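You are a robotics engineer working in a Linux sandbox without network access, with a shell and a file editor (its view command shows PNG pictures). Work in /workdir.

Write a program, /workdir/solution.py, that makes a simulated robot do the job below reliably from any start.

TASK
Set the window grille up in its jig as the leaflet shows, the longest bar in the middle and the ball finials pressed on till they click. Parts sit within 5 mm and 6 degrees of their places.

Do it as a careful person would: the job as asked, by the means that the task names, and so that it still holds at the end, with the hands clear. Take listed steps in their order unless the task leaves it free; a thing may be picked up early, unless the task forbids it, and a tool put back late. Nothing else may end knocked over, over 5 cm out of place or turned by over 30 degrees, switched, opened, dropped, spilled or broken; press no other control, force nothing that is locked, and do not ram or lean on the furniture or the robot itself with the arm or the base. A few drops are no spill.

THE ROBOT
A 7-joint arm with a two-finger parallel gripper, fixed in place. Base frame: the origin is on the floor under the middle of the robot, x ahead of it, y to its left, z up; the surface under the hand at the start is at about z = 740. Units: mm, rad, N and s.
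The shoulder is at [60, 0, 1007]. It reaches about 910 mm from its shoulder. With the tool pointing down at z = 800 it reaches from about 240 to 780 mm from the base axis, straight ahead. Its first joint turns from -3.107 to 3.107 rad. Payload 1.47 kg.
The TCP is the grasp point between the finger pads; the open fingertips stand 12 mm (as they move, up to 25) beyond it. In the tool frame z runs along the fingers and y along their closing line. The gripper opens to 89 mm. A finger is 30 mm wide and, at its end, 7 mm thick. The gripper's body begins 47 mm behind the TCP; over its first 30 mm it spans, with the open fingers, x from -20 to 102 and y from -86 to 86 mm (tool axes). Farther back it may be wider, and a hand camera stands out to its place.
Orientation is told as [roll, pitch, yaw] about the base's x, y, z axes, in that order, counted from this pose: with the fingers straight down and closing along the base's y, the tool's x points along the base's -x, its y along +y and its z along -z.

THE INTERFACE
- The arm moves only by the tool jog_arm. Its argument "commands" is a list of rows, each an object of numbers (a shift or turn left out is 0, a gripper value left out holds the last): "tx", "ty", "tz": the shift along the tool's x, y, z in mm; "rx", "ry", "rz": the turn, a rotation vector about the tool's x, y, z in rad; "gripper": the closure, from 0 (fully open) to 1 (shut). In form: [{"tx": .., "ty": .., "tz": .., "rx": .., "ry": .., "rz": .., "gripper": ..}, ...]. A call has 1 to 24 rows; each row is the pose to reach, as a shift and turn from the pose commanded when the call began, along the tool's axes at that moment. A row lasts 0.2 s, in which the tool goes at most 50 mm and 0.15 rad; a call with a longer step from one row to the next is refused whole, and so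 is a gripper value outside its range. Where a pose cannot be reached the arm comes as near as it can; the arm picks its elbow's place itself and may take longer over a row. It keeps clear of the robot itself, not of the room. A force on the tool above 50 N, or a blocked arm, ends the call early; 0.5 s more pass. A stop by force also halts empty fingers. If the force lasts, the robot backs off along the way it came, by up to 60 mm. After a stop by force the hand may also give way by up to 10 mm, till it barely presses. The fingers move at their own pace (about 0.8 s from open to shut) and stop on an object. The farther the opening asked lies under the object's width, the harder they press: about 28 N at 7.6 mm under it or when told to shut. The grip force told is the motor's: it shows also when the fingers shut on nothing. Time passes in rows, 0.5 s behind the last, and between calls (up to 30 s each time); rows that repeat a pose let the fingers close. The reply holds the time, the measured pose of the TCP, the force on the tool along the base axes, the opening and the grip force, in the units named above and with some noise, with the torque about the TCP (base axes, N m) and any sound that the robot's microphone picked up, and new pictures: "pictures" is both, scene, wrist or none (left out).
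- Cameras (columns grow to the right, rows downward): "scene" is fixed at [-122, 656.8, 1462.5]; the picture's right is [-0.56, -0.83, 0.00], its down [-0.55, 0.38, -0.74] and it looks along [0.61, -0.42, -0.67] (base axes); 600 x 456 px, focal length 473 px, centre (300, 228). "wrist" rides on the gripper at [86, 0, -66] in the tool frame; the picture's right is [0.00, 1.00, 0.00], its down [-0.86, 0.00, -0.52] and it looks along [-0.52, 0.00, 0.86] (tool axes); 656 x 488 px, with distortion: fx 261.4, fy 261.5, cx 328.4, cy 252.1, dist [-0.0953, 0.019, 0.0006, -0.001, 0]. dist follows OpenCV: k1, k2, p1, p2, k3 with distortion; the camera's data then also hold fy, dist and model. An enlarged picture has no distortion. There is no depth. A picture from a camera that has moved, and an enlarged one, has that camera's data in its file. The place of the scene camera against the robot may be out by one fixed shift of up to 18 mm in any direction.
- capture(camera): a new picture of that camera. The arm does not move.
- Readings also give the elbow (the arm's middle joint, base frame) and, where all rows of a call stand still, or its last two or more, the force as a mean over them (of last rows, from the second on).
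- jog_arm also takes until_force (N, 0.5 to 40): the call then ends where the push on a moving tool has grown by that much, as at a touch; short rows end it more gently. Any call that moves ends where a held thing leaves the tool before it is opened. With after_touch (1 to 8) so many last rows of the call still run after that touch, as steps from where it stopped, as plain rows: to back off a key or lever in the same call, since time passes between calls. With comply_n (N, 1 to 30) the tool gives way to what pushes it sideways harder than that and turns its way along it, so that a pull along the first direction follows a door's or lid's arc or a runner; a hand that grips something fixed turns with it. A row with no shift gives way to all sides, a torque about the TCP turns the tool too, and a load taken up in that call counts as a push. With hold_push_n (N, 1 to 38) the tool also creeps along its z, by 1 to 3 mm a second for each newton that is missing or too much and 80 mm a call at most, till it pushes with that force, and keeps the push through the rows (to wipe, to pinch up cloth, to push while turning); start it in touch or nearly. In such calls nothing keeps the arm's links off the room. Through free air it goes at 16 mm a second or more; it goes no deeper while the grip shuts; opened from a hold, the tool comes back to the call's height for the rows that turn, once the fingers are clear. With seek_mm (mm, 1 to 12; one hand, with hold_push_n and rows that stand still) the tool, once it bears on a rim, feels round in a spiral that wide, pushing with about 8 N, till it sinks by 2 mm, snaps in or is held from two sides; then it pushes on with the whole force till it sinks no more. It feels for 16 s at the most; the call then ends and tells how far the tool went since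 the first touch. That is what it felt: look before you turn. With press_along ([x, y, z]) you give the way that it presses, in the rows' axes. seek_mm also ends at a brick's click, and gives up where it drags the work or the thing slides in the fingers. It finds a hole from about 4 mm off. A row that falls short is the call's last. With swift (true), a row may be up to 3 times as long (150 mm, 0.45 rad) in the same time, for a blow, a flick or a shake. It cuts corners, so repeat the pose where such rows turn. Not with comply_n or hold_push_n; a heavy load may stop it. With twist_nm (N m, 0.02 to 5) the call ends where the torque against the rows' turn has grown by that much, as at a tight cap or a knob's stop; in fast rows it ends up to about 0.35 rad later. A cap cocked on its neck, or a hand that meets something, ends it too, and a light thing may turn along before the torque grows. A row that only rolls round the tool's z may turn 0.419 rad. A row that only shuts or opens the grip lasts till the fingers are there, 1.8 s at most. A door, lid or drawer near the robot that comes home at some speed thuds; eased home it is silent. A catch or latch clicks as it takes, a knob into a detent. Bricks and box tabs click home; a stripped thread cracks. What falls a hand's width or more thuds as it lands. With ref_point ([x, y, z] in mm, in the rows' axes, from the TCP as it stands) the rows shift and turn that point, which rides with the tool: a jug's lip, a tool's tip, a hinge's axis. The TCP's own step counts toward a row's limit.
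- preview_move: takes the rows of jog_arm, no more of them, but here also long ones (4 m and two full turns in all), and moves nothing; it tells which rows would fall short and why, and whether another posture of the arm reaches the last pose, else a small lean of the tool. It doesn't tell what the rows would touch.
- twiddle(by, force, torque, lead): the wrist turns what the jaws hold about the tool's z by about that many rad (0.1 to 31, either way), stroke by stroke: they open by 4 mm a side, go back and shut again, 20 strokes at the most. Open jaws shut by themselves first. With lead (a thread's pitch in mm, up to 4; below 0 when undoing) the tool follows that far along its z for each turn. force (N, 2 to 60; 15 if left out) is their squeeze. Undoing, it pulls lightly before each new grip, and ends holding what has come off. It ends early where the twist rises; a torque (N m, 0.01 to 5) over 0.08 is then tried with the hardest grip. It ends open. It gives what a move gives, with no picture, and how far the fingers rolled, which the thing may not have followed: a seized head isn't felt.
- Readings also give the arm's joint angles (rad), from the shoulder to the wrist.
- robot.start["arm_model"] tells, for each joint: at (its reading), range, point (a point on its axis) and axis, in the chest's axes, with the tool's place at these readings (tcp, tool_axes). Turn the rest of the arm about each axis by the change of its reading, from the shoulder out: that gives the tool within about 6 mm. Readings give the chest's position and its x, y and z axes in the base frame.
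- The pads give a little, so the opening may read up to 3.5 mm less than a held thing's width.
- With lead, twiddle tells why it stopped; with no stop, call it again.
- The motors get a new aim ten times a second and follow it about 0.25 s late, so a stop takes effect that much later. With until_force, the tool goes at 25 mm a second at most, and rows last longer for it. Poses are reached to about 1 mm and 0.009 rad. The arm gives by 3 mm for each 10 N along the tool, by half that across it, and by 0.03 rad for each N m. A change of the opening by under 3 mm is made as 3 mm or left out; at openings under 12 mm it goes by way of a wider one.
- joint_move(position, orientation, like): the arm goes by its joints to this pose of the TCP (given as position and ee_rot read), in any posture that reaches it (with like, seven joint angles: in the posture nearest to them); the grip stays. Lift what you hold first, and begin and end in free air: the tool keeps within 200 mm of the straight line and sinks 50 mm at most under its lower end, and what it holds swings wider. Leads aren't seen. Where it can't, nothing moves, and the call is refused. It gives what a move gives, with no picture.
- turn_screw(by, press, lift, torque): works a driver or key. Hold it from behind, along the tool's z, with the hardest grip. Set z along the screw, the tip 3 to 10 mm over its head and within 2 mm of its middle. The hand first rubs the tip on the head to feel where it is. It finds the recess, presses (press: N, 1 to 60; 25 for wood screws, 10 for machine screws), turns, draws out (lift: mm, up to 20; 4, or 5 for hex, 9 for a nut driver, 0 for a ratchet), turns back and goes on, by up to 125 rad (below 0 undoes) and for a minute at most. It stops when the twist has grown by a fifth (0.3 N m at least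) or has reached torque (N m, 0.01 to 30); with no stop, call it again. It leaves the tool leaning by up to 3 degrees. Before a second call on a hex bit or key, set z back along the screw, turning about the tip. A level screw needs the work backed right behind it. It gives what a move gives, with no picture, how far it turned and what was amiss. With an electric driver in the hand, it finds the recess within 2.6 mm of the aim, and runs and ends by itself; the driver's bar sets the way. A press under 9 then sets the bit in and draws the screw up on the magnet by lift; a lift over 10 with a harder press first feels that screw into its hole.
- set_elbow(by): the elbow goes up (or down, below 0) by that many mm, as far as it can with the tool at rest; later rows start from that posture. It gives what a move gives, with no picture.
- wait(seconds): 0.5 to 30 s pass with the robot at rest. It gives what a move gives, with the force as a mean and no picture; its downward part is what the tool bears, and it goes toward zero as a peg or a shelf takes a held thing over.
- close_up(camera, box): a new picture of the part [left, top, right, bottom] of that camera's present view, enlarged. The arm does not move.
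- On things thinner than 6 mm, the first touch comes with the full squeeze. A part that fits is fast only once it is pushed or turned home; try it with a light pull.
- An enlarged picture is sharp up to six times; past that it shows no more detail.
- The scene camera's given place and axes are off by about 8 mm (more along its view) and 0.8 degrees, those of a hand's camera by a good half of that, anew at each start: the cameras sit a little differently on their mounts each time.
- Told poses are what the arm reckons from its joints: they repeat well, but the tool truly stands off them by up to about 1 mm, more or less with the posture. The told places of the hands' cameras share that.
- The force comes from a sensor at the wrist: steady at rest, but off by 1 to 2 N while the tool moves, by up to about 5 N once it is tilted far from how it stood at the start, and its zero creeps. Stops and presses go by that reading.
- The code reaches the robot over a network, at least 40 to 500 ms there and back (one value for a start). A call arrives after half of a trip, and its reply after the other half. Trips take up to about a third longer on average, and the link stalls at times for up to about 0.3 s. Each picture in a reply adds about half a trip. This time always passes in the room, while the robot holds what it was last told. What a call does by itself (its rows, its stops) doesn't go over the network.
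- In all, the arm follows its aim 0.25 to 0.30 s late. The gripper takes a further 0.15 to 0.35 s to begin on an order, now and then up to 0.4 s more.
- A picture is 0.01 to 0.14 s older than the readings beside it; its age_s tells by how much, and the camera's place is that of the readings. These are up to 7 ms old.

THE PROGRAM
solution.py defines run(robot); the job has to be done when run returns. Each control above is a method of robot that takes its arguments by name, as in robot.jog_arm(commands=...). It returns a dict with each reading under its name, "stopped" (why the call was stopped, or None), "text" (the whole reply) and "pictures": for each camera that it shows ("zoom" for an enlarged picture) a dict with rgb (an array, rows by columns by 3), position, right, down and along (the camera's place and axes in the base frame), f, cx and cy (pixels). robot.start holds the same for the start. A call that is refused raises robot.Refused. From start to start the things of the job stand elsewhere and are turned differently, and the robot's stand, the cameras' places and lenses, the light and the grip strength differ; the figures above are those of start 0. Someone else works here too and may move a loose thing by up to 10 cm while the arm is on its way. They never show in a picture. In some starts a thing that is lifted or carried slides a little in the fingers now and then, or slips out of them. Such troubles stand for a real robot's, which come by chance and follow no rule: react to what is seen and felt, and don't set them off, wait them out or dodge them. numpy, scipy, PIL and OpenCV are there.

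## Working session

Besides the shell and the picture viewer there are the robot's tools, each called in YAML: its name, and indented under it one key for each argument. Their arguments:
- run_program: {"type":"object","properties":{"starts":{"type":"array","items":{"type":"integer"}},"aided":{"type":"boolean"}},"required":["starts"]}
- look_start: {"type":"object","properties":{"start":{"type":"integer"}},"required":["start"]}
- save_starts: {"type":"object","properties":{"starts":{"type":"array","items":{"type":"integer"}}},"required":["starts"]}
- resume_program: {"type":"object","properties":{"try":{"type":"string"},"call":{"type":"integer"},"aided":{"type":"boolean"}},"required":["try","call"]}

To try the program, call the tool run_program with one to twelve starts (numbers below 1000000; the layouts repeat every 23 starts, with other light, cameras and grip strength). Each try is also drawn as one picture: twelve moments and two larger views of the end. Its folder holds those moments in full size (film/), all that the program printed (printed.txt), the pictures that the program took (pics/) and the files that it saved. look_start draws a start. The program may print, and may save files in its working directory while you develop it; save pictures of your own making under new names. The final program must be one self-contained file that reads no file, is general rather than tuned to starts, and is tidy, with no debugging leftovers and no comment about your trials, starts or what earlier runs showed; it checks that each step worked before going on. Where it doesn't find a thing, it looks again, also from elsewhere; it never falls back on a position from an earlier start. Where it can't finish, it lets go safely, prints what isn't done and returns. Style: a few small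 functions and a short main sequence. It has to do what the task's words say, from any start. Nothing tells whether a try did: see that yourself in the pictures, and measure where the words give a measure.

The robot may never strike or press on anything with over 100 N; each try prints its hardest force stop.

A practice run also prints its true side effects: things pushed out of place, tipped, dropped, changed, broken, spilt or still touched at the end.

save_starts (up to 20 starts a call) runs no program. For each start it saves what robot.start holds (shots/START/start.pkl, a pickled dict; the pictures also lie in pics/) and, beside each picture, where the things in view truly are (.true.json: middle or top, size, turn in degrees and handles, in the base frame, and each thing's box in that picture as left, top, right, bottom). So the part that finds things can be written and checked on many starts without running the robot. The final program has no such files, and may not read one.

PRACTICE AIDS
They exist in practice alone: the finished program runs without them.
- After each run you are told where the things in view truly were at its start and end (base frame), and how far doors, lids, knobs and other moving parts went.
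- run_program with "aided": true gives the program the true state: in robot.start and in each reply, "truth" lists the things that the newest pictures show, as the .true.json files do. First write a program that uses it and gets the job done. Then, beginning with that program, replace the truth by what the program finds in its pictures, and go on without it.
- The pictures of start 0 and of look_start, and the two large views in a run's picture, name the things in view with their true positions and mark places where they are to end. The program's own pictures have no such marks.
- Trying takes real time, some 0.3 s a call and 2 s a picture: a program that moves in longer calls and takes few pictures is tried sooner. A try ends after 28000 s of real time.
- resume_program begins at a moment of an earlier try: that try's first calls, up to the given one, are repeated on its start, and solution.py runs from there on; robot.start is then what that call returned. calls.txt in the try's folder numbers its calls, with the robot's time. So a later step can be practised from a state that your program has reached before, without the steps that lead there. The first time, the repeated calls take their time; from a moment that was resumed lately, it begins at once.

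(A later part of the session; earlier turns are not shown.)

```bash
cd /workdir && cat src/a_geom.py src/b_shapes.py src/bb_parts.py src/c_arm.py
```

```text
"""Builds the window grille in its jig: rail, bars, sleeves, rail, rings, rail, finials.

Everything is found with the wrist camera. Units are mm, rad and N; poses are 4 x 4 matrices.
"""
import contextlib
import copy
import functools
import itertools

import cv2
import numpy as np
from scipy.optimize import least_squares
from scipy.spatial import cKDTree
from scipy.spatial.distance import cdist
from scipy.spatial.transform import Rotation

UP = np.array([0.0, 0.0, 1.0])


class Trouble(Exception):
    """A step did not go as planned."""


# ---------------------------------------------------------------- geometry

def pose(R=np.eye(3), p=(0, 0, 0)):
    """A pose, or a stack of poses."""
    T = np.zeros((*np.shape(p)[:-1], 4, 4))
    T[..., :3, :3], T[..., :3, 3], T[..., 3, 3] = R, p, 1
    return T


def shift(x=0.0, y=0.0, z=0.0):
    return pose(p=(x, y, z))


def turn(axis, degrees):
    k = 'xyz'.index(axis)
    i, j = (k + 1) % 3, (k + 2) % 3
    T = np.eye(4)
    T[i, i] = T[j, j] = np.cos(np.radians(degrees))
    T[j, i] = np.sin(np.radians(degrees))
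    T[i, j] = -T[j, i]
    return T


def inverse(T):
    return pose(T[:3, :3].T, -T[:3, :3].T @ T[:3, 3])


def apply(T, points):
    """Carries points along by a pose, or by each of a stack of poses."""
    points = np.asarray(points, float)
    moved = points @ np.swapaxes(T[..., :3, :3], -1, -2)
    return moved + (T[..., None, :3, 3] if T.ndim > 2 else T[:3, 3])


def unit(v):
    return v / np.maximum(np.linalg.norm(v, axis=-1, keepdims=True), 1e-9)


def rotvec(R):
    return Rotation.from_matrix(R).as_rotvec()


def matrix(vector):
    return Rotation.from_rotvec(vector).as_matrix()


def heading(v):
    return np.degrees(np.arctan2(v[1], v[0]))


def grid(*axes):
    return np.stack(np.meshgrid(*axes, indexing='ij'), -1).reshape(-1, len(axes))


DOWNWARD = turn('x', 180)


def hand(yaw, tilt):
    """Fingers down with the camera toward the heading yaw, then swung by tilt so that the camera rises."""
    return turn('z', yaw) @ DOWNWARD @ turn('y', tilt)



# ---------------------------------------------------------------- shapes

class Piece:
    """A solid along z with this outline of (radius, z): round, or square and lengthened by stretch along x and y."""

    def __init__(self, outline, stretch=None, at=(0, 0), hollow=False):
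        self.outline, self.stretch = np.array(outline, float), stretch
        self.at, self.hollow = np.array([*at, 0.0]), hollow

    def holds(self, points):
        across = np.abs(points - self.at)[..., :2]
        radius = np.linalg.norm(across, axis=-1) if self.stretch is None else (across - self.stretch).max(-1)
        return radius < np.interp(points[..., 2], *self.outline.T[::-1], left=-1e3, right=-1e3)

    def corners(self, r, z):
        return np.array([[1, 1, 1], [-1, 1, 1], [-1, -1, 1], [1, -1, 1]]) * [*(r + np.array(self.stretch)), z] + self.at

    def loop(self, r, z, step):
        """Points and directions all round the piece at this radius and height."""
        if self.stretch is not None:
            corners = self.corners(r, z)
            return np.vstack([stroke(a, b, step) for a, b in zip(corners, np.roll(corners, 1, 0))])
        angle = np.linspace(0, 2 * np.pi, int(2 * np.pi * r / step) + 6, endpoint=False)
        c, s = np.cos(angle), np.sin(angle)
        return np.c_[self.at + np.c_[r * c, r * s, z + 0 * c], -s, c, 0 * c]

    def skin(self, step):
        closed = np.r_[[[0, self.outline[0, 1]]], self.outline, [[0, self.outline[-1, 1]]]]
        rows = np.vstack([closed] + [stroke(a, b, step)[:, :2] for a, b in zip(closed, closed[1:])])
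        return np.vstack([self.loop(r, z, step)[:, :3] for r, z in rows])

    def rims(self):
        """Points and directions along the sharp edges."""
        slopes = unit(np.diff(self.outline, axis=0))
        sharp = np.r_[True, (slopes[1:] * slopes[:-1]).sum(1) < 0.9, True]
        rims = [self.loop(r, z, 1.5) for r, z in self.outline[sharp]]
        if self.stretch is not None:
            rims += [stroke(a, b, 1.5) for low, high in zip(self.outline, self.outline[1:])
                     for a, b in zip(self.corners(*low), self.corners(*high))]
        return np.vstack(rims)

    def curves(self):
        """Points and normals all over the round faces."""
        if self.stretch is not None or self.hollow:
            return np.zeros((0, 6))
        r, z, dr, dz = np.vstack([stroke(a, b, 1.5) for a, b in zip(self.outline, self.outline[1:])]).T
        return np.vstack([np.c_[self.at + np.c_[r * c, r * s, z], dz * c, dz * s, -dr]
                          for c, s in ((np.cos(a), np.sin(a)) for a in np.radians(np.arange(0, 360, 5)))])


def stroke(a, b, step):
    """Evenly spaced points between a and b, each followed by the direction."""
    count = int(np.linalg.norm(b - a) / step) + 1
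    return np.c_[a + np.outer((np.arange(count) + 0.5) / count, b - a), np.tile(unit(b - a), (count, 1))]


def block(x, y, z):
    half = np.abs([x[1] - x[0], y[1] - y[0]]) / 2
    return Piece([(half.min(), z[0]), (half.min(), z[1])], half - half.min(), (np.mean(x), np.mean(y)))


def slab(length, width, z, x=0, y=0):
    return block((x - length / 2, x + length / 2), (y - width / 2, y + width / 2), z)


class Shape:
    """Solid pieces less hollow ones."""

    def __init__(self, *pieces, step=1.5):
        self.pieces = pieces
        self.skins = [piece.skin(step) for piece in pieces if not piece.hollow]
        self.skin = np.vstack(self.skins)
        self.sample = np.random.default_rng(0).permutation(self.skin)[:600]
        self.low, self.high = self.skin.min(0), self.skin.max(0)
        self.size = np.linalg.norm(self.high - self.low)

    def edges(self):
        return np.vstack([piece.rims() for piece in self.pieces]), np.vstack([piece.curves() for piece in self.pieces])

    def tree(self):
        return cKDTree(self.skin)

    def holds(self, points):
        near = ((points >= self.low) & (points <= self.high)).all(-1)
        solid, hollow = (np.any([p.holds(points[near]) for p in self.pieces if p.hollow == h], 0) for h in (0, 1))
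        near[near] = solid & ~hollow
        return near


def fingertip(width):
    """How far the fingertips stand beyond the TCP at this opening."""
    return np.sqrt(56 ** 2 - (width / 2 - 9) ** 2) - 31.5


@functools.cache
def gripper(width, whole=True):
    """The hand at this opening; if not whole, only what its own camera can see of it."""
    gap, tip = width / 2, fingertip(width)
    pieces = [block((-20, 28), (-50, 50), (-77, -47))]
    for side in (np.array([1, 1]), np.array([-1, -1])):
        pieces += [block((-15, 15), side * (gap, gap + 7.5), (tip - 41, tip)),
                   block((-8.5, 8.5), side * (gap + 7.5, gap + 14), (tip - 41, tip - 9)),
                   block((-14, 14), side * (min(gap + 1, 15 + gap / 2), gap + 24), (-47, tip - 41)),
                   block((-9, 9), side * (gap + 14, 51 + 0.42 * width), (-75, -33))]
    if whole:
        pieces += [block((-28, 34), (-50, 50), (-110, -77)), block((-38, 38), (-50, 50), (-160, -110)),
                   block((-56, -28), (-18, 18), (-122, -82)), block((68, 110), (-16, 16), (-100, -56)),
                   block((34, 90), (-12, 12), (-135, -88)), Piece([(58, -190), (58, -150)]),
                   Piece([(48, -300), (48, -190)])]
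    return Shape(*pieces, step=5.0)


@functools.cache
def hand_points(width, held_width):
    """Points on the hand at this opening, with the fingers as long as they get when they close to the other width."""
    body = gripper(width).skin
    body = body + np.outer(body[:, 2] > -5, [0, 0, max(fingertip(held_width) - fingertip(width), 0)])
    return np.r_[body[body[:, 2] > -78], body[body[:, 2] <= -78][::4]]


@functools.cache
def envelope():
    """Points on the hand, with the fingers at any opening."""
    return np.vstack([hand_points(89, 89)] + [p[p[:, 2] > -47] for p in (hand_points(15, 15), hand_points(52, 52))])


# ---------------------------------------------------------------- the parts and the workplace

PITCH, SLACK = 58, 9
STATIONS = PITCH * np.arange(-2, 3)
JIG_TOP, SOCKET_FLOOR = 44, 14
UPRIGHT, ON_SIDE, TOPPLED = np.eye(4), turn('y', 90), turn('y', 84)


class Kind:
    """A sort of thing: its shape, the colour it is told by, and its rests as (attitude, heights of the support).

    It is looked for in steps of cell mm, and believed in once its edges match better than sure.
    """

    def __init__(self, name, shape, colour, rests, spins=(), grips=(), cell=3.0, sure=0.34):
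        self.name, self.shape, self.colour, self.cell, self.sure = name, shape, colour, cell, sure
        self.spins = np.array(spins)
        self.grips = [grip for grip in grips
                      if not shape.holds(apply(inverse(grip.held), grip.points[grip.points[:, 2] < -30])).any()]
        self.rests = [shift(z=height - apply(attitude, shape.skin)[:, 2].min()) @ attitude
                      for attitude, heights in rests for height in heights]


class Thing:
    def __init__(self, kind, T):
        self.kind, self.shape, self.T, self.examined = kind, kind.shape, T, False

    @property
    def place(self):
        return self.T[:3, 3]

    @property
    def middle(self):
        return apply(self.T, (self.shape.low + self.shape.high) / 2)

    @property
    def points(self):
        return apply(self.T, self.shape.sample)

    @property
    def socketed(self):
        """Whether this is a bar that stands in a socket."""
        return self.kind in BARS and self.T[2, 2] > 0.997

    @property
    def foot(self):
        return np.r_[self.middle[:2], self.points[:, 2].min()]


def spins(count, reversible=False):
    """The turns that leave a part looking the same."""
    return [turn('z', 360 * k / count) @ turn('y', end) for k in range(count) for end in (0, 180)[:1 + reversible]]


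class Hold:
    """A part's pose in the hand, and the width that the fingers have on it."""

    def __init__(self, held, width):
        self.held, self.width, self.points = held, width, hand_points(width + SLACK, width)

    def shortfall(self, T, terrain):
        """How far above this pose the hand has to stop."""
        depth = terrain.depths(apply(T, self.points))[:, 0].max()
        return depth + min(0.2 + depth / 10, 1.5) if depth > 0 else 0.0


class Grip(Hold):
    """A way to take a part lying in this attitude: the pads close on the anchor, at most depth under it."""

    def __init__(self, attitude, width, anchor, yaw, tilt, depth, cost=0.0, beyond=0.0):
        down, tip = -hand(yaw, tilt)[2, :3], fingertip(width)
        pad, corner = np.array([0, 0, tip - 12 + beyond]), np.array([15 * np.sign(down[0]), 0, tip])
        pad += max((corner - pad) @ down - depth, 0) * down
        super().__init__(inverse(shift(*anchor) @ hand(yaw, tilt) @ shift(*-pad)) @ attitude, width)
        self.attitude, self.cost = attitude, cost


def bar_shape(length):
    return Shape(Piece([(4, -length), (5, 1 - length), (5, -14), (3.5, -11)], (0, 0)),
                 Piece([(3.45, -11), (3.45, -1.5), (2, 0)]))


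def bar_kind(name, length):
    grips = [Grip(UPRIGHT, 10, (0, 0, -26), 0, tilt, 30) for tilt in range(-60, 51, 10)]
    grips += [Grip(ON_SIDE, 10, (-60, 0, 0), yaw, tilt, 4) for yaw in (0, 180) for tilt in range(-50, 51, 10)]
    grips += [Grip(ON_SIDE, 10, (x, 0, 0), yaw, tilt, 4, 1.5) for x in (-35, -90, -120, -150) for yaw in (0, 180)
              for tilt in (-45, -20, 0, 20, 45)]
    rests = [(UPRIGHT, [SOCKET_FLOOR]), (ON_SIDE, [0, 10])]
    return Kind(name, bar_shape(length), 'iron', rests, spins(4), grips, sure=0.43)


def fixture_kind(name, length, width, *pieces):
    return Kind(name, Shape(slab(length, width, (0, 10)), *pieces), 'pale', [(UPRIGHT, [0])], cell=6.0, sure=0.25)


BARS = bar_kind('short bar', 181), bar_kind('medium bar', 206), bar_kind('long bar', 231)
SHORT_BAR, MEDIUM_BAR, LONG_BAR = BARS
TENON = Kind('tenon', bar_shape(15.2), 'steel', [], sure=0.3)
RAIL = Kind(
    'rail', Shape(slab(270, 22, (-4, 4)), *[
        Piece([(7, -4.01), (5.6, -2.6), (5.6, 2.6), (7, 4.01)], (0, 0), (x, 0), True) for x in STATIONS]),
    'steel', [(UPRIGHT, [22, 0, 10])], spins(2, True),
    [Grip(UPRIGHT, 22, (x, 0, 0), 0, tilt, depth, ((x / 40) ** 2 + abs(tilt) / 80) * (9 + abs(tilt)) / depth / 2)
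     for x in (0, -20, 20, -30, 30, -40, 40) for tilt in range(-40, 41, 5) for depth in (3, 9)], cell=4.0, sure=0.38)
SLEEVE = Kind(
    'sleeve', Shape(Piece([(10.5, -30), (10.5, -10), (12.3, -8), (11.4, -6.5), (13, 0), (11.4, 6.5),
                           (12.3, 8), (10.5, 10), (10.5, 30)]),
                    Piece([(8.7, -30.01), (7.7, -29), (7.7, 29), (8.7, 30.01)], hollow=True)),
    'iron', [(UPRIGHT, [0, 10]), (ON_SIDE, [0, 10])], spins(24, True),
    [Grip(UPRIGHT, 21, (0, 0, 21), 0, tilt, 10) for tilt in (-55, -45, -38, -32, -20, 0, 30, 45, 55, 65)]
    + [Grip(ON_SIDE, 21, (x, 0, 0), 0, tilt, 9) for x in (-22, 22) for tilt in range(-50, 51, 10)])
RING = Kind(
    'ring', Shape(Piece([(23, -8), (23, 8)]), Piece([(19.5, -8.01), (19.5, 8.01)], hollow=True)),
    'steel', [(ON_SIDE, [0, 10]), (UPRIGHT, [0, 10])], spins(72, True),
    [Grip(ON_SIDE, 16, (0, 0, 0), 90, 0, 30, beyond=22)]
    + [Grip(ON_SIDE, 46, (0, 0, 0), 0, tilt, 8, 1) for tilt in (-35, 0, 35)]
    + [Grip(UPRIGHT, 46, (0, 0, 0), 0, tilt, 6.5) for tilt in range(-60, 61, 15)])
BALL = [(11.3 * np.cos(a), 11.3 * np.sin(a)) for a in np.radians(range(-40, 91, 5))]
FINIAL = Kind(
    'finial', Shape(Piece([(5.7, -10.5)] + BALL), Piece([(8.2, -22.8), (9.15, -21.8), (9.15, -11.5), (8.2, -10.5)])),
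    'brass', [(TOPPLED, [0, 10]), (UPRIGHT, [0])], spins(24),
    [Grip(TOPPLED, 23, (0, 0, 0), yaw + skew, tilt, 10, abs(skew) / 12) for yaw in (0, 180) for skew in (0, -20, 20)
     for tilt in (-50, -40, -30, -20, 0, 20, 30, 40, 50)]
    + [Grip(TOPPLED, 34, (-5.5, y, 0), yaw, tilt, 8, 1) for y in (-9, 0, 9) for yaw in (90, 270)
       for tilt in (-35, 0, 35, 55)]
    + [Grip(UPRIGHT, 23, (0, 0, 0), 0, tilt, 12, 4) for tilt in (-40, -20, 0, 20)])

JIG = fixture_kind('jig', 340, 79, slab(300, 43, (10, JIG_TOP)), *[
    Piece([(5.2, SOCKET_FLOOR), (5.2, JIG_TOP - 0.9), (6.1, JIG_TOP + 0.01)], (0, 0), (x, 0), True) for x in STATIONS],
    *[slab(14, 43, (JIG_TOP, 50), x) for x in (-143, 143)],
    *[slab(35, 10, (JIG_TOP, 50), x, y) for x in (-118.5, 118.5) for y in (-16.5, 16.5)])
BAR_RACK = fixture_kind('bar rack', 256, 52, slab(232, 30, (10, 44)))
RAIL_RACK = fixture_kind('rail rack', 200, 160, *[slab(11, 140, (10, 22), x) for x in (-81, 81)])
CRADLE = fixture_kind('ring cradle', 310, 40, *[slab(6, 24, (10, 15), 76.7 * k + x) for k in np.arange(-1.5, 2)
                                                for x in (-20, 20)])
PEG_BOARD = fixture_kind('peg board', 240, 40, *[Piece([(2.5, 10), (2.5, 17)], at=(48 * k, 0)) for k in range(-2, 3)])
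LEAFLET = Kind('leaflet', Shape(slab(4, 420, (0, 297)), step=2.0), 'paper', [(turn('y', 33), [2])], cell=12.0)
GRILLE = Kind('grille', Shape(slab(270, 26, (JIG_TOP, 245))), 'iron', [])

STOCK = {LEAFLET: 1, FINIAL: 5, RAIL: 3, RING: 4, LONG_BAR: 1, MEDIUM_BAR: 2, SHORT_BAR: 2, SLEEVE: 3,
         JIG: 1, RAIL_RACK: 1, CRADLE: 1, PEG_BOARD: 1, BAR_RACK: 1}
MAP_LOW, MAP_HIGH = np.array([-400.0, -1100.0]), np.array([1300.0, 1300.0])

# ---------------------------------------------------------------- the arm

class Kinematics:
    """Forward and inverse kinematics for whole stacks of postures."""

    def __init__(self, start):
        model, chest = start['arm_model'], np.array(start['chest position'])
        self.at = np.array(model['at'])
        self.points, self.axes = np.array(model['point']) + chest, unit(np.array(model['axis']))
        self.tool = pose(matrix(rotvec(np.array(model['tool_axes']).T)), model['tcp'] + chest)
        self.cross = np.array([np.cross(np.eye(3), axis) for axis in self.axes])
        self.shoulder = self.points[0]
        ranges = np.array(model['range'])
        self.low = np.maximum(ranges[:, 0] + 0.15, [-9, -0.62, -1.2, 0.65, -2.4, -1.2, -9])
        self.high = np.minimum(ranges[:, 1] - 0.15, [9, 1.6, 1.2, 2.93, 2.4, 2.3, 9])

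    def forward(self, q):
        """The tool's poses, and the points and axes of the joints."""
        R, t = np.tile(np.eye(3), (len(q), 1, 1)), np.zeros((len(q), 3))
        points, axes = [], []
        for point, axis, K, angle in zip(self.points, self.axes, self.cross, (q - self.at).T[..., None, None]):
            points.append(R @ point + t)
            axes.append(R @ axis)
            R = R @ (np.eye(3) + np.sin(angle) * K + (1 - np.cos(angle)) * (K @ K))
            t = points[-1] - R @ point
        return pose(R, t) @ self.tool, np.stack(points, 1), np.stack(axes, 1)

    def follow(self, goals, q, steps=14, relax=0):
        """Postures near q for the goals, and which of them get there; relax steps also ease the posture."""
        for step in range(steps + relax):
            T, points, axes = self.forward(q)
            error = np.c_[(goals - T)[:, :3, 3] / 300, rotvec(goals[:, :3, :3] @ T[:, :3, :3].swapaxes(1, 2))]
            Jt = np.concatenate([np.cross(axes, T[:, None, :3, 3] - points) / 300, axes], 2)
            J = Jt.swapaxes(1, 2)
            ease = (step < relax) * (0.6 * (np.clip(q, self.low + 0.25, self.high - 0.25) - q)
                                     - q * [0, 0, 0.15, 0, 0.02, 0, 0])
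            rest = error[..., None] - J @ ease[..., None]
            change = ease + (Jt @ np.linalg.solve(J @ Jt + 5e-4 * np.eye(6), rest))[..., 0]
            change *= np.minimum(1, 0.4 / (np.abs(change).max(1, keepdims=True) + 1e-9))
            q = np.clip(q + change, self.low, self.high)
        return q, np.linalg.norm(error, axis=1) < 0.003

    def strain(self, q):
        """How awkward the postures are."""
        near_limit = q - np.clip(q, self.low + 0.3, self.high - 0.3)
        straight_wrist = np.exp(-(q[..., 5] / 0.25) ** 2)
        return 8 * (near_limit ** 2).sum(-1) + 3 * straight_wrist + q ** 2 @ [0, 0, 0.6, 0, 0.1, 0, 0.03]

    def solve(self, goals):
        """The easiest elbow-up posture for each goal, and its strain (infinite out of reach)."""
        seeds = np.array([[0, 0, 0, 2, a, 1, b] for a, b in ((0, 0), (0.5, 2), (-0.5, -2))], float)
        wrist = apply(goals, [[0, 0, -250]])[:, 0] - self.shoulder
        q = np.tile(seeds, (len(goals), 1))
        q[:, 0] = np.repeat(np.arctan2(wrist[:, 1], wrist[:, 0]), len(seeds))
        q, reached = self.follow(np.repeat(goals, len(seeds), 0), q, 8, 24)
        strain = np.where(reached, self.strain(q), np.inf).reshape(len(goals), -1)
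        return q[np.arange(len(goals)) * len(seeds) + strain.argmin(1)], strain.min(1)

    def links(self, q):
        """Points along the middle of the forearm."""
        _, points, axes = self.forward(q)
        elbow, wrist = points[:, 3], points[:, 5]
        return np.concatenate([np.linspace(a, wrist, 9, axis=1) for a in (elbow, wrist - 340 * axes[:, 4])], 1)


def twist(start, goal):
    """The shift and the turn from one pose to another, along the first one's axes."""
    way = inverse(start) @ goal
    return np.r_[way[:3, 3], rotvec(way[:3, :3])]


def row(step):
    return dict(zip(('tx', 'ty', 'tz', 'rx', 'ry', 'rz'), step.tolist()))


class Arm:
    """The robot's calls in terms of poses.

    aim is the pose last commanded, at the pose last measured, and scene the place where the fingers were last at work.
    """

    def __init__(self, robot):
        self.robot, self.kin, self.clicks, self.scene = robot, Kinematics(robot.start), 0, None
        self.read(robot.start)
        self.aim = self.at

    def read(self, reply):
        R = Rotation.from_euler('xyz', reply['ee_rot']).as_matrix() @ np.diag([-1.0, 1.0, -1.0])
        self.at, self.q = pose(R, reply['position']), np.array(reply['joint angles'])
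        self.opening, self.force = reply['opening'], np.array(reply['force'])
        self.text, self.scene = reply['text'], self.at[:3, 3] if self.opening < 80 else self.scene
        self.clicks += 'snap' in self.text
        self.stopped = bool(reply['stopped']) or 'out of reach' in self.text

    def call(self, control, **arguments):
        try:
            return getattr(self.robot, control)(**arguments)
        except self.robot.Refused as refusal:
            raise Trouble(f'the robot refused a call ({refusal})') from None

    def jog(self, goal, speed=150.0, rest=0, **guards):
        """Moves the tool along a straight line at that speed (mm/s); False if it is stopped on the way."""
        while True:
            start, way = self.aim, twist(self.aim, goal)
            total = int(max(np.linalg.norm(way[:3]) / (0.2 * speed), np.linalg.norm(way[3:]) / 0.1)) + 1
            shares = np.arange(1, min(total, 24 - rest) + 1) / total
            rows = [row(way * share) for share in np.r_[shares, [shares[-1]] * rest]]
            self.read(self.call('jog_arm', commands=rows, **guards))
            share = shares[-1]
            if self.stopped:
                share = twist(start, self.at)[:3] @ way[:3] / max(way[:3] @ way[:3], 1e-9)
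            self.aim = start @ pose(matrix(way[3:] * share), way[:3] * share)
            if self.stopped and "row's line" not in self.text:
                self.aim = self.at
            if self.stopped or share == 1:
                return not self.stopped

    def trail(self, poses):
        """Takes the tool through poses that lie close together."""
        for stretch in np.array_split(poses, len(poses) // 24 + 1):
            self.read(self.call('jog_arm', commands=[row(twist(self.aim, T)) for T in stretch]))
            self.aim = self.at if self.stopped else stretch[-1]
            if self.stopped:
                raise Trouble('a move was cut short')

    def swing(self, q):
        """Goes to a posture by the joints, in stretches short enough to keep to the planned way."""
        for posture in np.linspace(self.q, q, int(np.abs(q - self.q).max() / 1.1) + 2)[1:]:
            T = self.kin.forward(posture[None])[0][0]
            angles = Rotation.from_matrix(T[:3, :3] @ np.diag([-1.0, 1.0, -1.0])).as_euler('xyz')
            try:
                self.read(self.robot.joint_move(position=T[:3, 3].tolist(), orientation=angles.tolist(),
                                                like=posture.tolist()))
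                self.aim = self.at if self.stopped else T
            except self.robot.Refused:
                all(self.jog(T) for T in self.kin.forward(np.linspace(self.q, posture, 9))[0][1:])
            if self.stopped:
                raise Trouble('a move was cut short')

    def set_fingers(self, width):
        closure = float(np.clip(1 - width / 89, 0, 1))
        self.read(self.call('jog_arm', commands=[{'gripper': closure}]))

    def seek(self):
        """Feels round under a light downward push until what is held sinks."""
        down = (-self.at[2, :3]).tolist()
        self.read(self.call('jog_arm', commands=[{'tz': 0.0}] * 4, hold_push_n=10, seek_mm=5, press_along=down))
        self.aim = self.at

    def pause(self, seconds=0.5):
        self.read(self.call('wait', seconds=seconds))
```

```bash
cd /workdir && cat src/d_vision.py
```

```text
# ---------------------------------------------------------------- pictures

CONTRAST = np.array([[0.4, 0.4, 0.2], [1.2, 0.0, -1.2]], 'f4').T


def lens(picture):
    return np.array([[picture['f'], 0, picture['cx'] - 0.5], [0, picture.get('fy', picture['f']), picture['cy'] - 0.5],
                     [0, 0, 1]])


def camera_pose(picture):
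    return pose(matrix(rotvec(np.array([picture[axis] for axis in ('right', 'down', 'along')]).T)), picture['position'])


class View:
    """A picture of the wrist camera, rid of its distortion; mount is the camera's true pose against the told one."""

    def __init__(self, picture, tool, opening, mount=np.eye(4)):
        self.f, rgb = picture['f'], picture['rgb']
        self.K = lens(picture)
        if 'dist' in picture:
            self.K[:2, 2] *= 1.08
            maps = cv2.initUndistortRectifyMap(lens(picture), np.array(picture['dist']), None, self.K,
                                               (int(1.08 * rgb.shape[1]), int(1.08 * rgb.shape[0])), cv2.CV_32FC1)
            rgb = cv2.remap(rgb, *maps, cv2.INTER_CUBIC, borderMode=cv2.BORDER_REPLICATE)
        self.rgb = cv2.GaussianBlur(rgb.astype('f4'), (0, 0), 0.7)
        self.told = camera_pose(picture)
        self.hand, self.T = (gripper(round(opening), False), tool), self.told @ mount

    @property
    def eye(self):
        return self.T[:3, 3]

    @property
    def tint(self):
        """Each pixel's warmth and yellowness."""
        return np.log(self.rgb + 4) @ np.array([[1, 0, -1], [-0.6, 1, -0.4]], 'f4').T

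    def carried(self, tool):
        """The same picture as if the hand had taken it at this pose."""
        view = copy.copy(self)
        view.hand, view.T = (self.hand[0], tool), tool @ inverse(self.hand[1]) @ self.T
        return view

    def project(self, points):
        seen = apply(inverse(self.T), points) @ self.K.T
        return np.clip(seen[..., :2] / np.maximum(seen[..., 2:], 1e-3), -2e4, 2e4).astype('f4')

    def shows(self, points, border=4):
        pixels = self.project(points)
        return ((pixels > border) & (pixels < np.array(self.rgb.shape[1::-1]) - border)).all(-1)

    def remoteness(self, thing):
        """The distance to the thing, made greater as far as it is out of sight."""
        points = thing.points[:40]
        seen = self.shows(points) & ~hidden(points, self.eye, [self.hand])
        return np.linalg.norm(points - self.eye, axis=1).mean() / (seen.mean() + 0.01)

    def onto(self, image, low, high, cell, z):
        """The image as it falls on a rectangle at the level z; rows run along x and columns along y."""
        plane = np.array([[0, cell, low[0]], [cell, 0, low[1]], [0, 0, z], [0, 0, 1]])
        size = [int((b - a) / cell) for a, b in zip(low, high)][::-1]
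        return cv2.warpPerspective(image, self.K @ inverse(self.T)[:3] @ plane, size,
                                   flags=cv2.INTER_LINEAR | cv2.WARP_INVERSE_MAP)

    def floor_points(self, z):
        """Where each pixel's line of sight meets the level z."""
        way = grid(*map(np.arange, self.rgb.shape[:2]), [1])[:, [1, 0, 2]] @ (self.T[:3, :3] @ np.linalg.inv(self.K)).T
        return (self.eye + way * (self.eye[2] - z) / np.maximum(-way[:, 2:], 1e-3)).reshape(self.rgb.shape)

    def uncovered(self, things=()):
        """1 where the picture shows neither the hand nor one of these things."""
        mask = np.ones(self.rgb.shape[:2], 'f4')
        for shape, T in [self.hand] + [(thing.shape, thing.T) for thing in things]:
            for skin in shape.skins:
                points = apply(T, skin[::1 + len(skin) // 2000])
                pixels = self.project(points[(points - self.eye) @ self.T[:3, 2] > 15])
                if len(pixels):
                    cv2.fillConvexPoly(mask, cv2.convexHull(pixels.round().astype('i4')), 0)
        return cv2.erode(mask, np.ones((3, 3)))

    def likeness(self, colour, wood):
        """From -1 to 1, how much each pixel has that colour; wood is the tint of the bench."""
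        warm, yellow = (self.tint - wood).astype('f4').transpose(2, 0, 1)
        grey = self.rgb.mean(2) + 4
        woody = np.minimum(0.14 - np.abs(warm - 0.02), 0.002 * (grey - 30)) / 0.04
        steel = (-warm - 0.15) / 0.08
        if colour == 'iron':
            value = np.maximum(steel, (np.log(cv2.medianBlur(grey.clip(0, 255).astype('u1'), 91) / grey) - 0.33) / 0.15)
        elif colour == 'paper':
            white = np.minimum((-warm - 0.1) / 0.05, (grey / np.median(np.r_[grey[woody > 0], 99]) - 1.15) / 0.1)
            value = cv2.morphologyEx(white, cv2.MORPH_CLOSE, np.ones((25, 25)))
        elif colour == 'pale':
            pale, bare = yellow + 0.01 * np.log(grey), (woody > 0) * self.uncovered()
            around = cv2.blur(pale * bare, (121, 121)) / (cv2.blur(bare, (121, 121)) + 1e-6)
            value = cv2.GaussianBlur((pale - around) * bare, (0, 0), 1.2) / 0.025
        else:
            value = {'wood': woody, 'steel': steel, 'brass': (warm + 8 * yellow - 0.52) / 0.2}[colour]
        return np.clip(value, -1, 1).astype('f4')


def calibrate(views, wood, height):
    """The camera's mount and the bench's height that make the marks on the bench coincide in all views."""
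    marks, pairs = [], []
    for view in views:
        sheet = (view.eye[:2] - 480, view.eye[:2] + 480, 1.5, height)
        bare = cv2.blur(view.likeness('wood', wood), (15, 15)) * cv2.erode(view.uncovered(), np.ones((41, 41))) > 0.7
        found, looks = cv2.SIFT_create(1200, contrastThreshold=0.008).detectAndCompute(
            view.onto(view.rgb.mean(2), *sheet).astype('u1'), view.onto(bare.astype('u1'), *sheet))
        if len(found) > 10:
            marks.append((view, np.array([[*sheet[0] + 1.5 * np.flip(f.pt), height] for f in found]), looks))
    for (a, at_a, looks_a), (b, at_b, looks_b) in itertools.combinations(marks, 2):
        best = cv2.BFMatcher().knnMatch(looks_a, looks_b, 2, mask=(cdist(at_a, at_b) < 40).astype('u1'))
        pairs += [[(v.told, apply(inverse(v.T), p)) for v, p in ((a, at_a[m[0].queryIdx]), (b, at_b[m[0].trainIdx]))]
                  for m in best if len(m) == 2 and m[0].distance < min(0.7 * m[1].distance, 260)]
    if len(pairs) < 200:
        raise Trouble('too few marks on the bench to gauge the camera by')
    told, rays = (np.array([[end[k] for end in pair] for pair in pairs[::1 + len(pairs) // 4000]]) for k in (0, 1))

    def mismatch(x):
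        T = told @ pose(matrix(x[3:6] / 200), x[:3])
        way = (T[..., :3, :3] @ rays[..., None])[..., 0]
        hit = T[..., :2, 3] + way[..., :2] * (height + x[6] - T[..., 2, 3:]) / way[..., 2:]
        return (hit[:, 0] - hit[:, 1]).ravel()

    x = np.zeros(7)
    for scale in (3, 0.6):
        x = least_squares(mismatch, x, loss='cauchy', f_scale=scale).x
    return pose(matrix(x[3:6] / 200), x[:3]), height + x[6]


# ---------------------------------------------------------------- fitting a thing's edges to pictures

def hidden(points, eye, solids):
    """Which of the points cannot be seen from the eye for one of the solids, given as (shape, pose)."""
    covered, shares = np.zeros(len(points), bool), np.linspace(0.02, 0.99, 30) ** 1.5
    for shape, T in solids:
        start, way = apply(inverse(T), points), unit(eye - points) @ T[:3, :3] + 1e-9
        walls = (np.array([[shape.low], [shape.high]]) - start) / way
        near, far = walls.min(0).max(1).clip(1.2), walls.max(0).min(1).clip(None, np.linalg.norm(eye - points, axis=1))
        hit = (near < far) & ~covered
        if hit.any():
            steps = near[hit, None] + np.outer((far - near)[hit], shares)
            covered[hit] = shape.holds(start[hit, None] + way[hit, None] * steps[..., None]).any(1)
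    return covered


def outline(thing, view, others, count=900):
    """Points on the edges of the thing that the view shows, and the directions across these edges."""
    rims, curves = (np.c_[apply(thing.T, e[:, :3]), e[:, 3:] @ thing.T[:3, :3].T] for e in thing.shape.edges)
    rims[:, 3:] = np.cross(rims[:, 3:], unit(rims[:, :3] - view.eye))
    grazed = np.abs((unit(curves[:, :3] - view.eye) * curves[:, 3:]).sum(1)) < 0.044
    edges = np.r_[rims[np.linalg.norm(rims[:, 3:], axis=1) > 0.15], curves[grazed]]
    edges = edges[view.shows(edges[:, :3])]
    points, across = np.hsplit(edges[::1 + len(edges) // count], 2)
    solids = [view.hand] + [(other.shape, other.T) for other in [thing, *others]]
    seen = ~hidden(points + 0.08 * across, view.eye, solids)
    return points[seen], unit(across[seen])


def edge_profiles(view, points, across, reach):
    """The edges in the picture up to reach mm to either side of each point: their offsets and their clearness."""
    pixel = np.linalg.norm(points - view.eye, axis=1, keepdims=True) / view.f
    step = np.maximum(0.6 * pixel, reach / 24)
    along = np.cross(across, unit(points - view.eye)) * np.maximum(1.2 * pixel, 0.35)
    line = points[:, None] + (step * np.arange(-26, 27))[..., None] * across[:, None]
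    colours = sum(cv2.remap(view.rgb, view.project(line + k * along[:, None]), None, cv2.INTER_LINEAR,
                            borderMode=cv2.BORDER_REPLICATE) for k in (-1, 0, 1)) / 3
    slope = np.linalg.norm((colours[:, 2:] - colours[:, :-2]) @ CONTRAST, axis=2)
    left, mid, right = slope[:, :-2], slope[:, 1:-1], slope[:, 2:]
    peak = (mid > left) & (mid >= right)
    offsets = np.arange(-24, 25) + peak * 0.5 * (right - left) / np.maximum(2 * mid - left - right, 1e-6)
    return offsets * step, peak * mid ** 2 / (mid ** 2 + (2 + 3 * np.median(slope)) ** 2), pixel


def align(thing, views, others, spread, frame, moved, reach, search):
    """One linear step of a fit: the shift and turn in the frame that lay the edges on the pictures', and the match."""
    rows = []
    for view in views:
        points, across = outline(thing, view, others, 1200 // len(views))
        if len(points) > 15:
            levers = np.c_[across @ frame[:3, :3], np.cross(points - frame[:3, 3], across) @ frame[:3, :3]]
            rows.append((levers, *edge_profiles(view, points, across, reach)))
    if not rows:
        return np.zeros(6), 0.0
    J, offsets, clear, pixel = (np.concatenate(column) for column in zip(*rows))
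    x, blur, scaled = np.zeros(6), np.hypot(reach / 7, pixel), J * spread
    telling = (scaled @ np.linalg.inv(scaled.T @ scaled + 0.003 * len(J) * np.eye(6)) * scaled).sum(1)
    say = 0.5 * telling / telling.sum() + 0.5 / len(J)
    if search:
        tries = np.random.default_rng(0).normal(size=(3000, 6)) * spread * np.linspace(0, 1.3, 3000)[:, None]
        bins = np.linspace(-reach, reach, 33)
        votes = np.array([(clear * np.exp(-0.5 * ((offsets - b) / blur) ** 2)).max(1) for b in bins])
        votes[[0, -1]] = votes.mean()
        cells = np.clip(tries @ J.T / reach * 16 + 16.5, 0, 32).astype(int)
        x = tries[np.argmax(votes[cells, np.arange(len(J))] @ say - 0.004 * ((tries / spread) ** 2).sum(1))]
    for width in np.geomspace(reach / 5, 0.2, 10):
        weights = clear * np.exp(-0.5 * ((offsets - (J @ x)[:, None]) / np.hypot(width, 0.7 * pixel)) ** 2)
        total = weights.sum(1) + 1e-9
        trust = total / (total + 0.25) * 40 / len(J) / (0.15 + 0.3 * pixel[:, 0]) ** 2
        x = np.linalg.solve(J.T * trust @ J + np.diag(spread ** -2),
                            J.T * trust @ ((weights * offsets).sum(1) / total) - moved / spread ** 2)
    return x, weights.max(1) @ say


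def fit(thing, views, others, shifts, turns, frame=None):
    """Moves the thing to where the views show it, by about these shifts (mm) and turns (degrees) in the frame.

    Returns how well its edges then match, from 0 to 1.
    """
    frame = shift(*thing.middle) if frame is None else frame
    spread, moved = np.r_[shifts, np.radians(turns)] + 1e-6, np.zeros(6)
    lever = np.linalg.norm(thing.points - frame[:3, 3], axis=1).max()
    wide = np.clip(2.2 * max(max(shifts), spread[3:].max() * lever), 2.5, 30)
    for reach, search in ((wide, True), (max(wide / 3, 2), wide > 9), (1.5, False)):
        x, match = align(thing, views, others, spread, frame, moved, reach, search)
        thing.T = frame @ pose(matrix(x[3:]), x[:3]) @ inverse(frame) @ thing.T
        frame, moved = frame @ shift(*x[:3]), moved + x
    return match


def lookalikes(thing):
    """The thing's pose and those that are easily taken for it, each with a handicap."""
    T, about = thing.T, shift(*thing.middle)
    yaws = [turn('z', yaw) for yaw in range(0, 360, 30)]
    if thing.kind is FINIAL and T[2, 2] > 0.8:
        return [(0.12, T)] + [(0, shift(*thing.place) @ yaw @ TOPPLED) for yaw in yaws]
    if thing.kind is FINIAL:
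        return [(0, about @ yaw @ inverse(about) @ T) for yaw in yaws]
    if thing.kind in BARS:
        return [(0, T @ turn('z', yaw)) for yaw in range(0, 90, 15)]
    return [(0, T)]


def fit_likeliest(thing, *arguments):
    """Like fit, but from each of the poses that look like the thing's own."""
    guesses = [(handicap, Thing(thing.kind, T)) for handicap, T in lookalikes(thing)]
    matches = [fit(guess, *arguments) - handicap for handicap, guess in guesses]
    handicap, best = guesses[np.argmax(matches)]
    thing.T = best.T
    return max(matches) + handicap


def credible(thing, match, views, others, floor):
    """The match of a pose, lessened as far as the thing would be out of sight, or inside the bench or a fixture."""
    points, solids = thing.points + 2 * UP, [(other.shape, other.T) for other in others]
    inside = [other.shape.holds(apply(inverse(other.T), points)) for other in others if other.kind.colour == 'pale']
    seen = np.mean([view.shows(points[:40]) & ~hidden(points[:40], view.eye, solids + [view.hand]) for view in views])
    return match * min(seen / 0.5, 1) - np.any(inside + [points[:, 2] < floor], 0).mean()


def search(thing, views, others, floor):
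    """Tries poses at random round that of a part which may lie askew, and keeps one that matches clearly better."""
    luck, shape = np.random.default_rng(0), thing.shape
    centre, extent = shift(*(shape.low + shape.high) / 2), shape.high - shape.low
    play = np.minimum(20 / np.linalg.norm(extent * (1 - np.eye(3)), axis=1), 0.35)

    def merit(guess):
        match = fit(guess, views, others, (1, 1, 1), np.degrees(play) / 6, guess.T @ centre)
        return credible(guess, match, views, others, floor)

    best = merit(Thing(thing.kind, thing.T)) + 0.04
    for wild in (1.6, 0.8, 0.4) * 7:
        jolt = pose(matrix(luck.normal(0, wild * play)), luck.normal(0, 0.75 * wild * np.sqrt(extent)))
        guess = Thing(thing.kind, thing.T @ centre @ jolt @ inverse(centre))
        fit(guess, views, others, (3, 3, 3), np.degrees(play) / 2, guess.T @ centre)
        if (value := merit(guess)) > best:
            best, thing.T = value, guess.T
```

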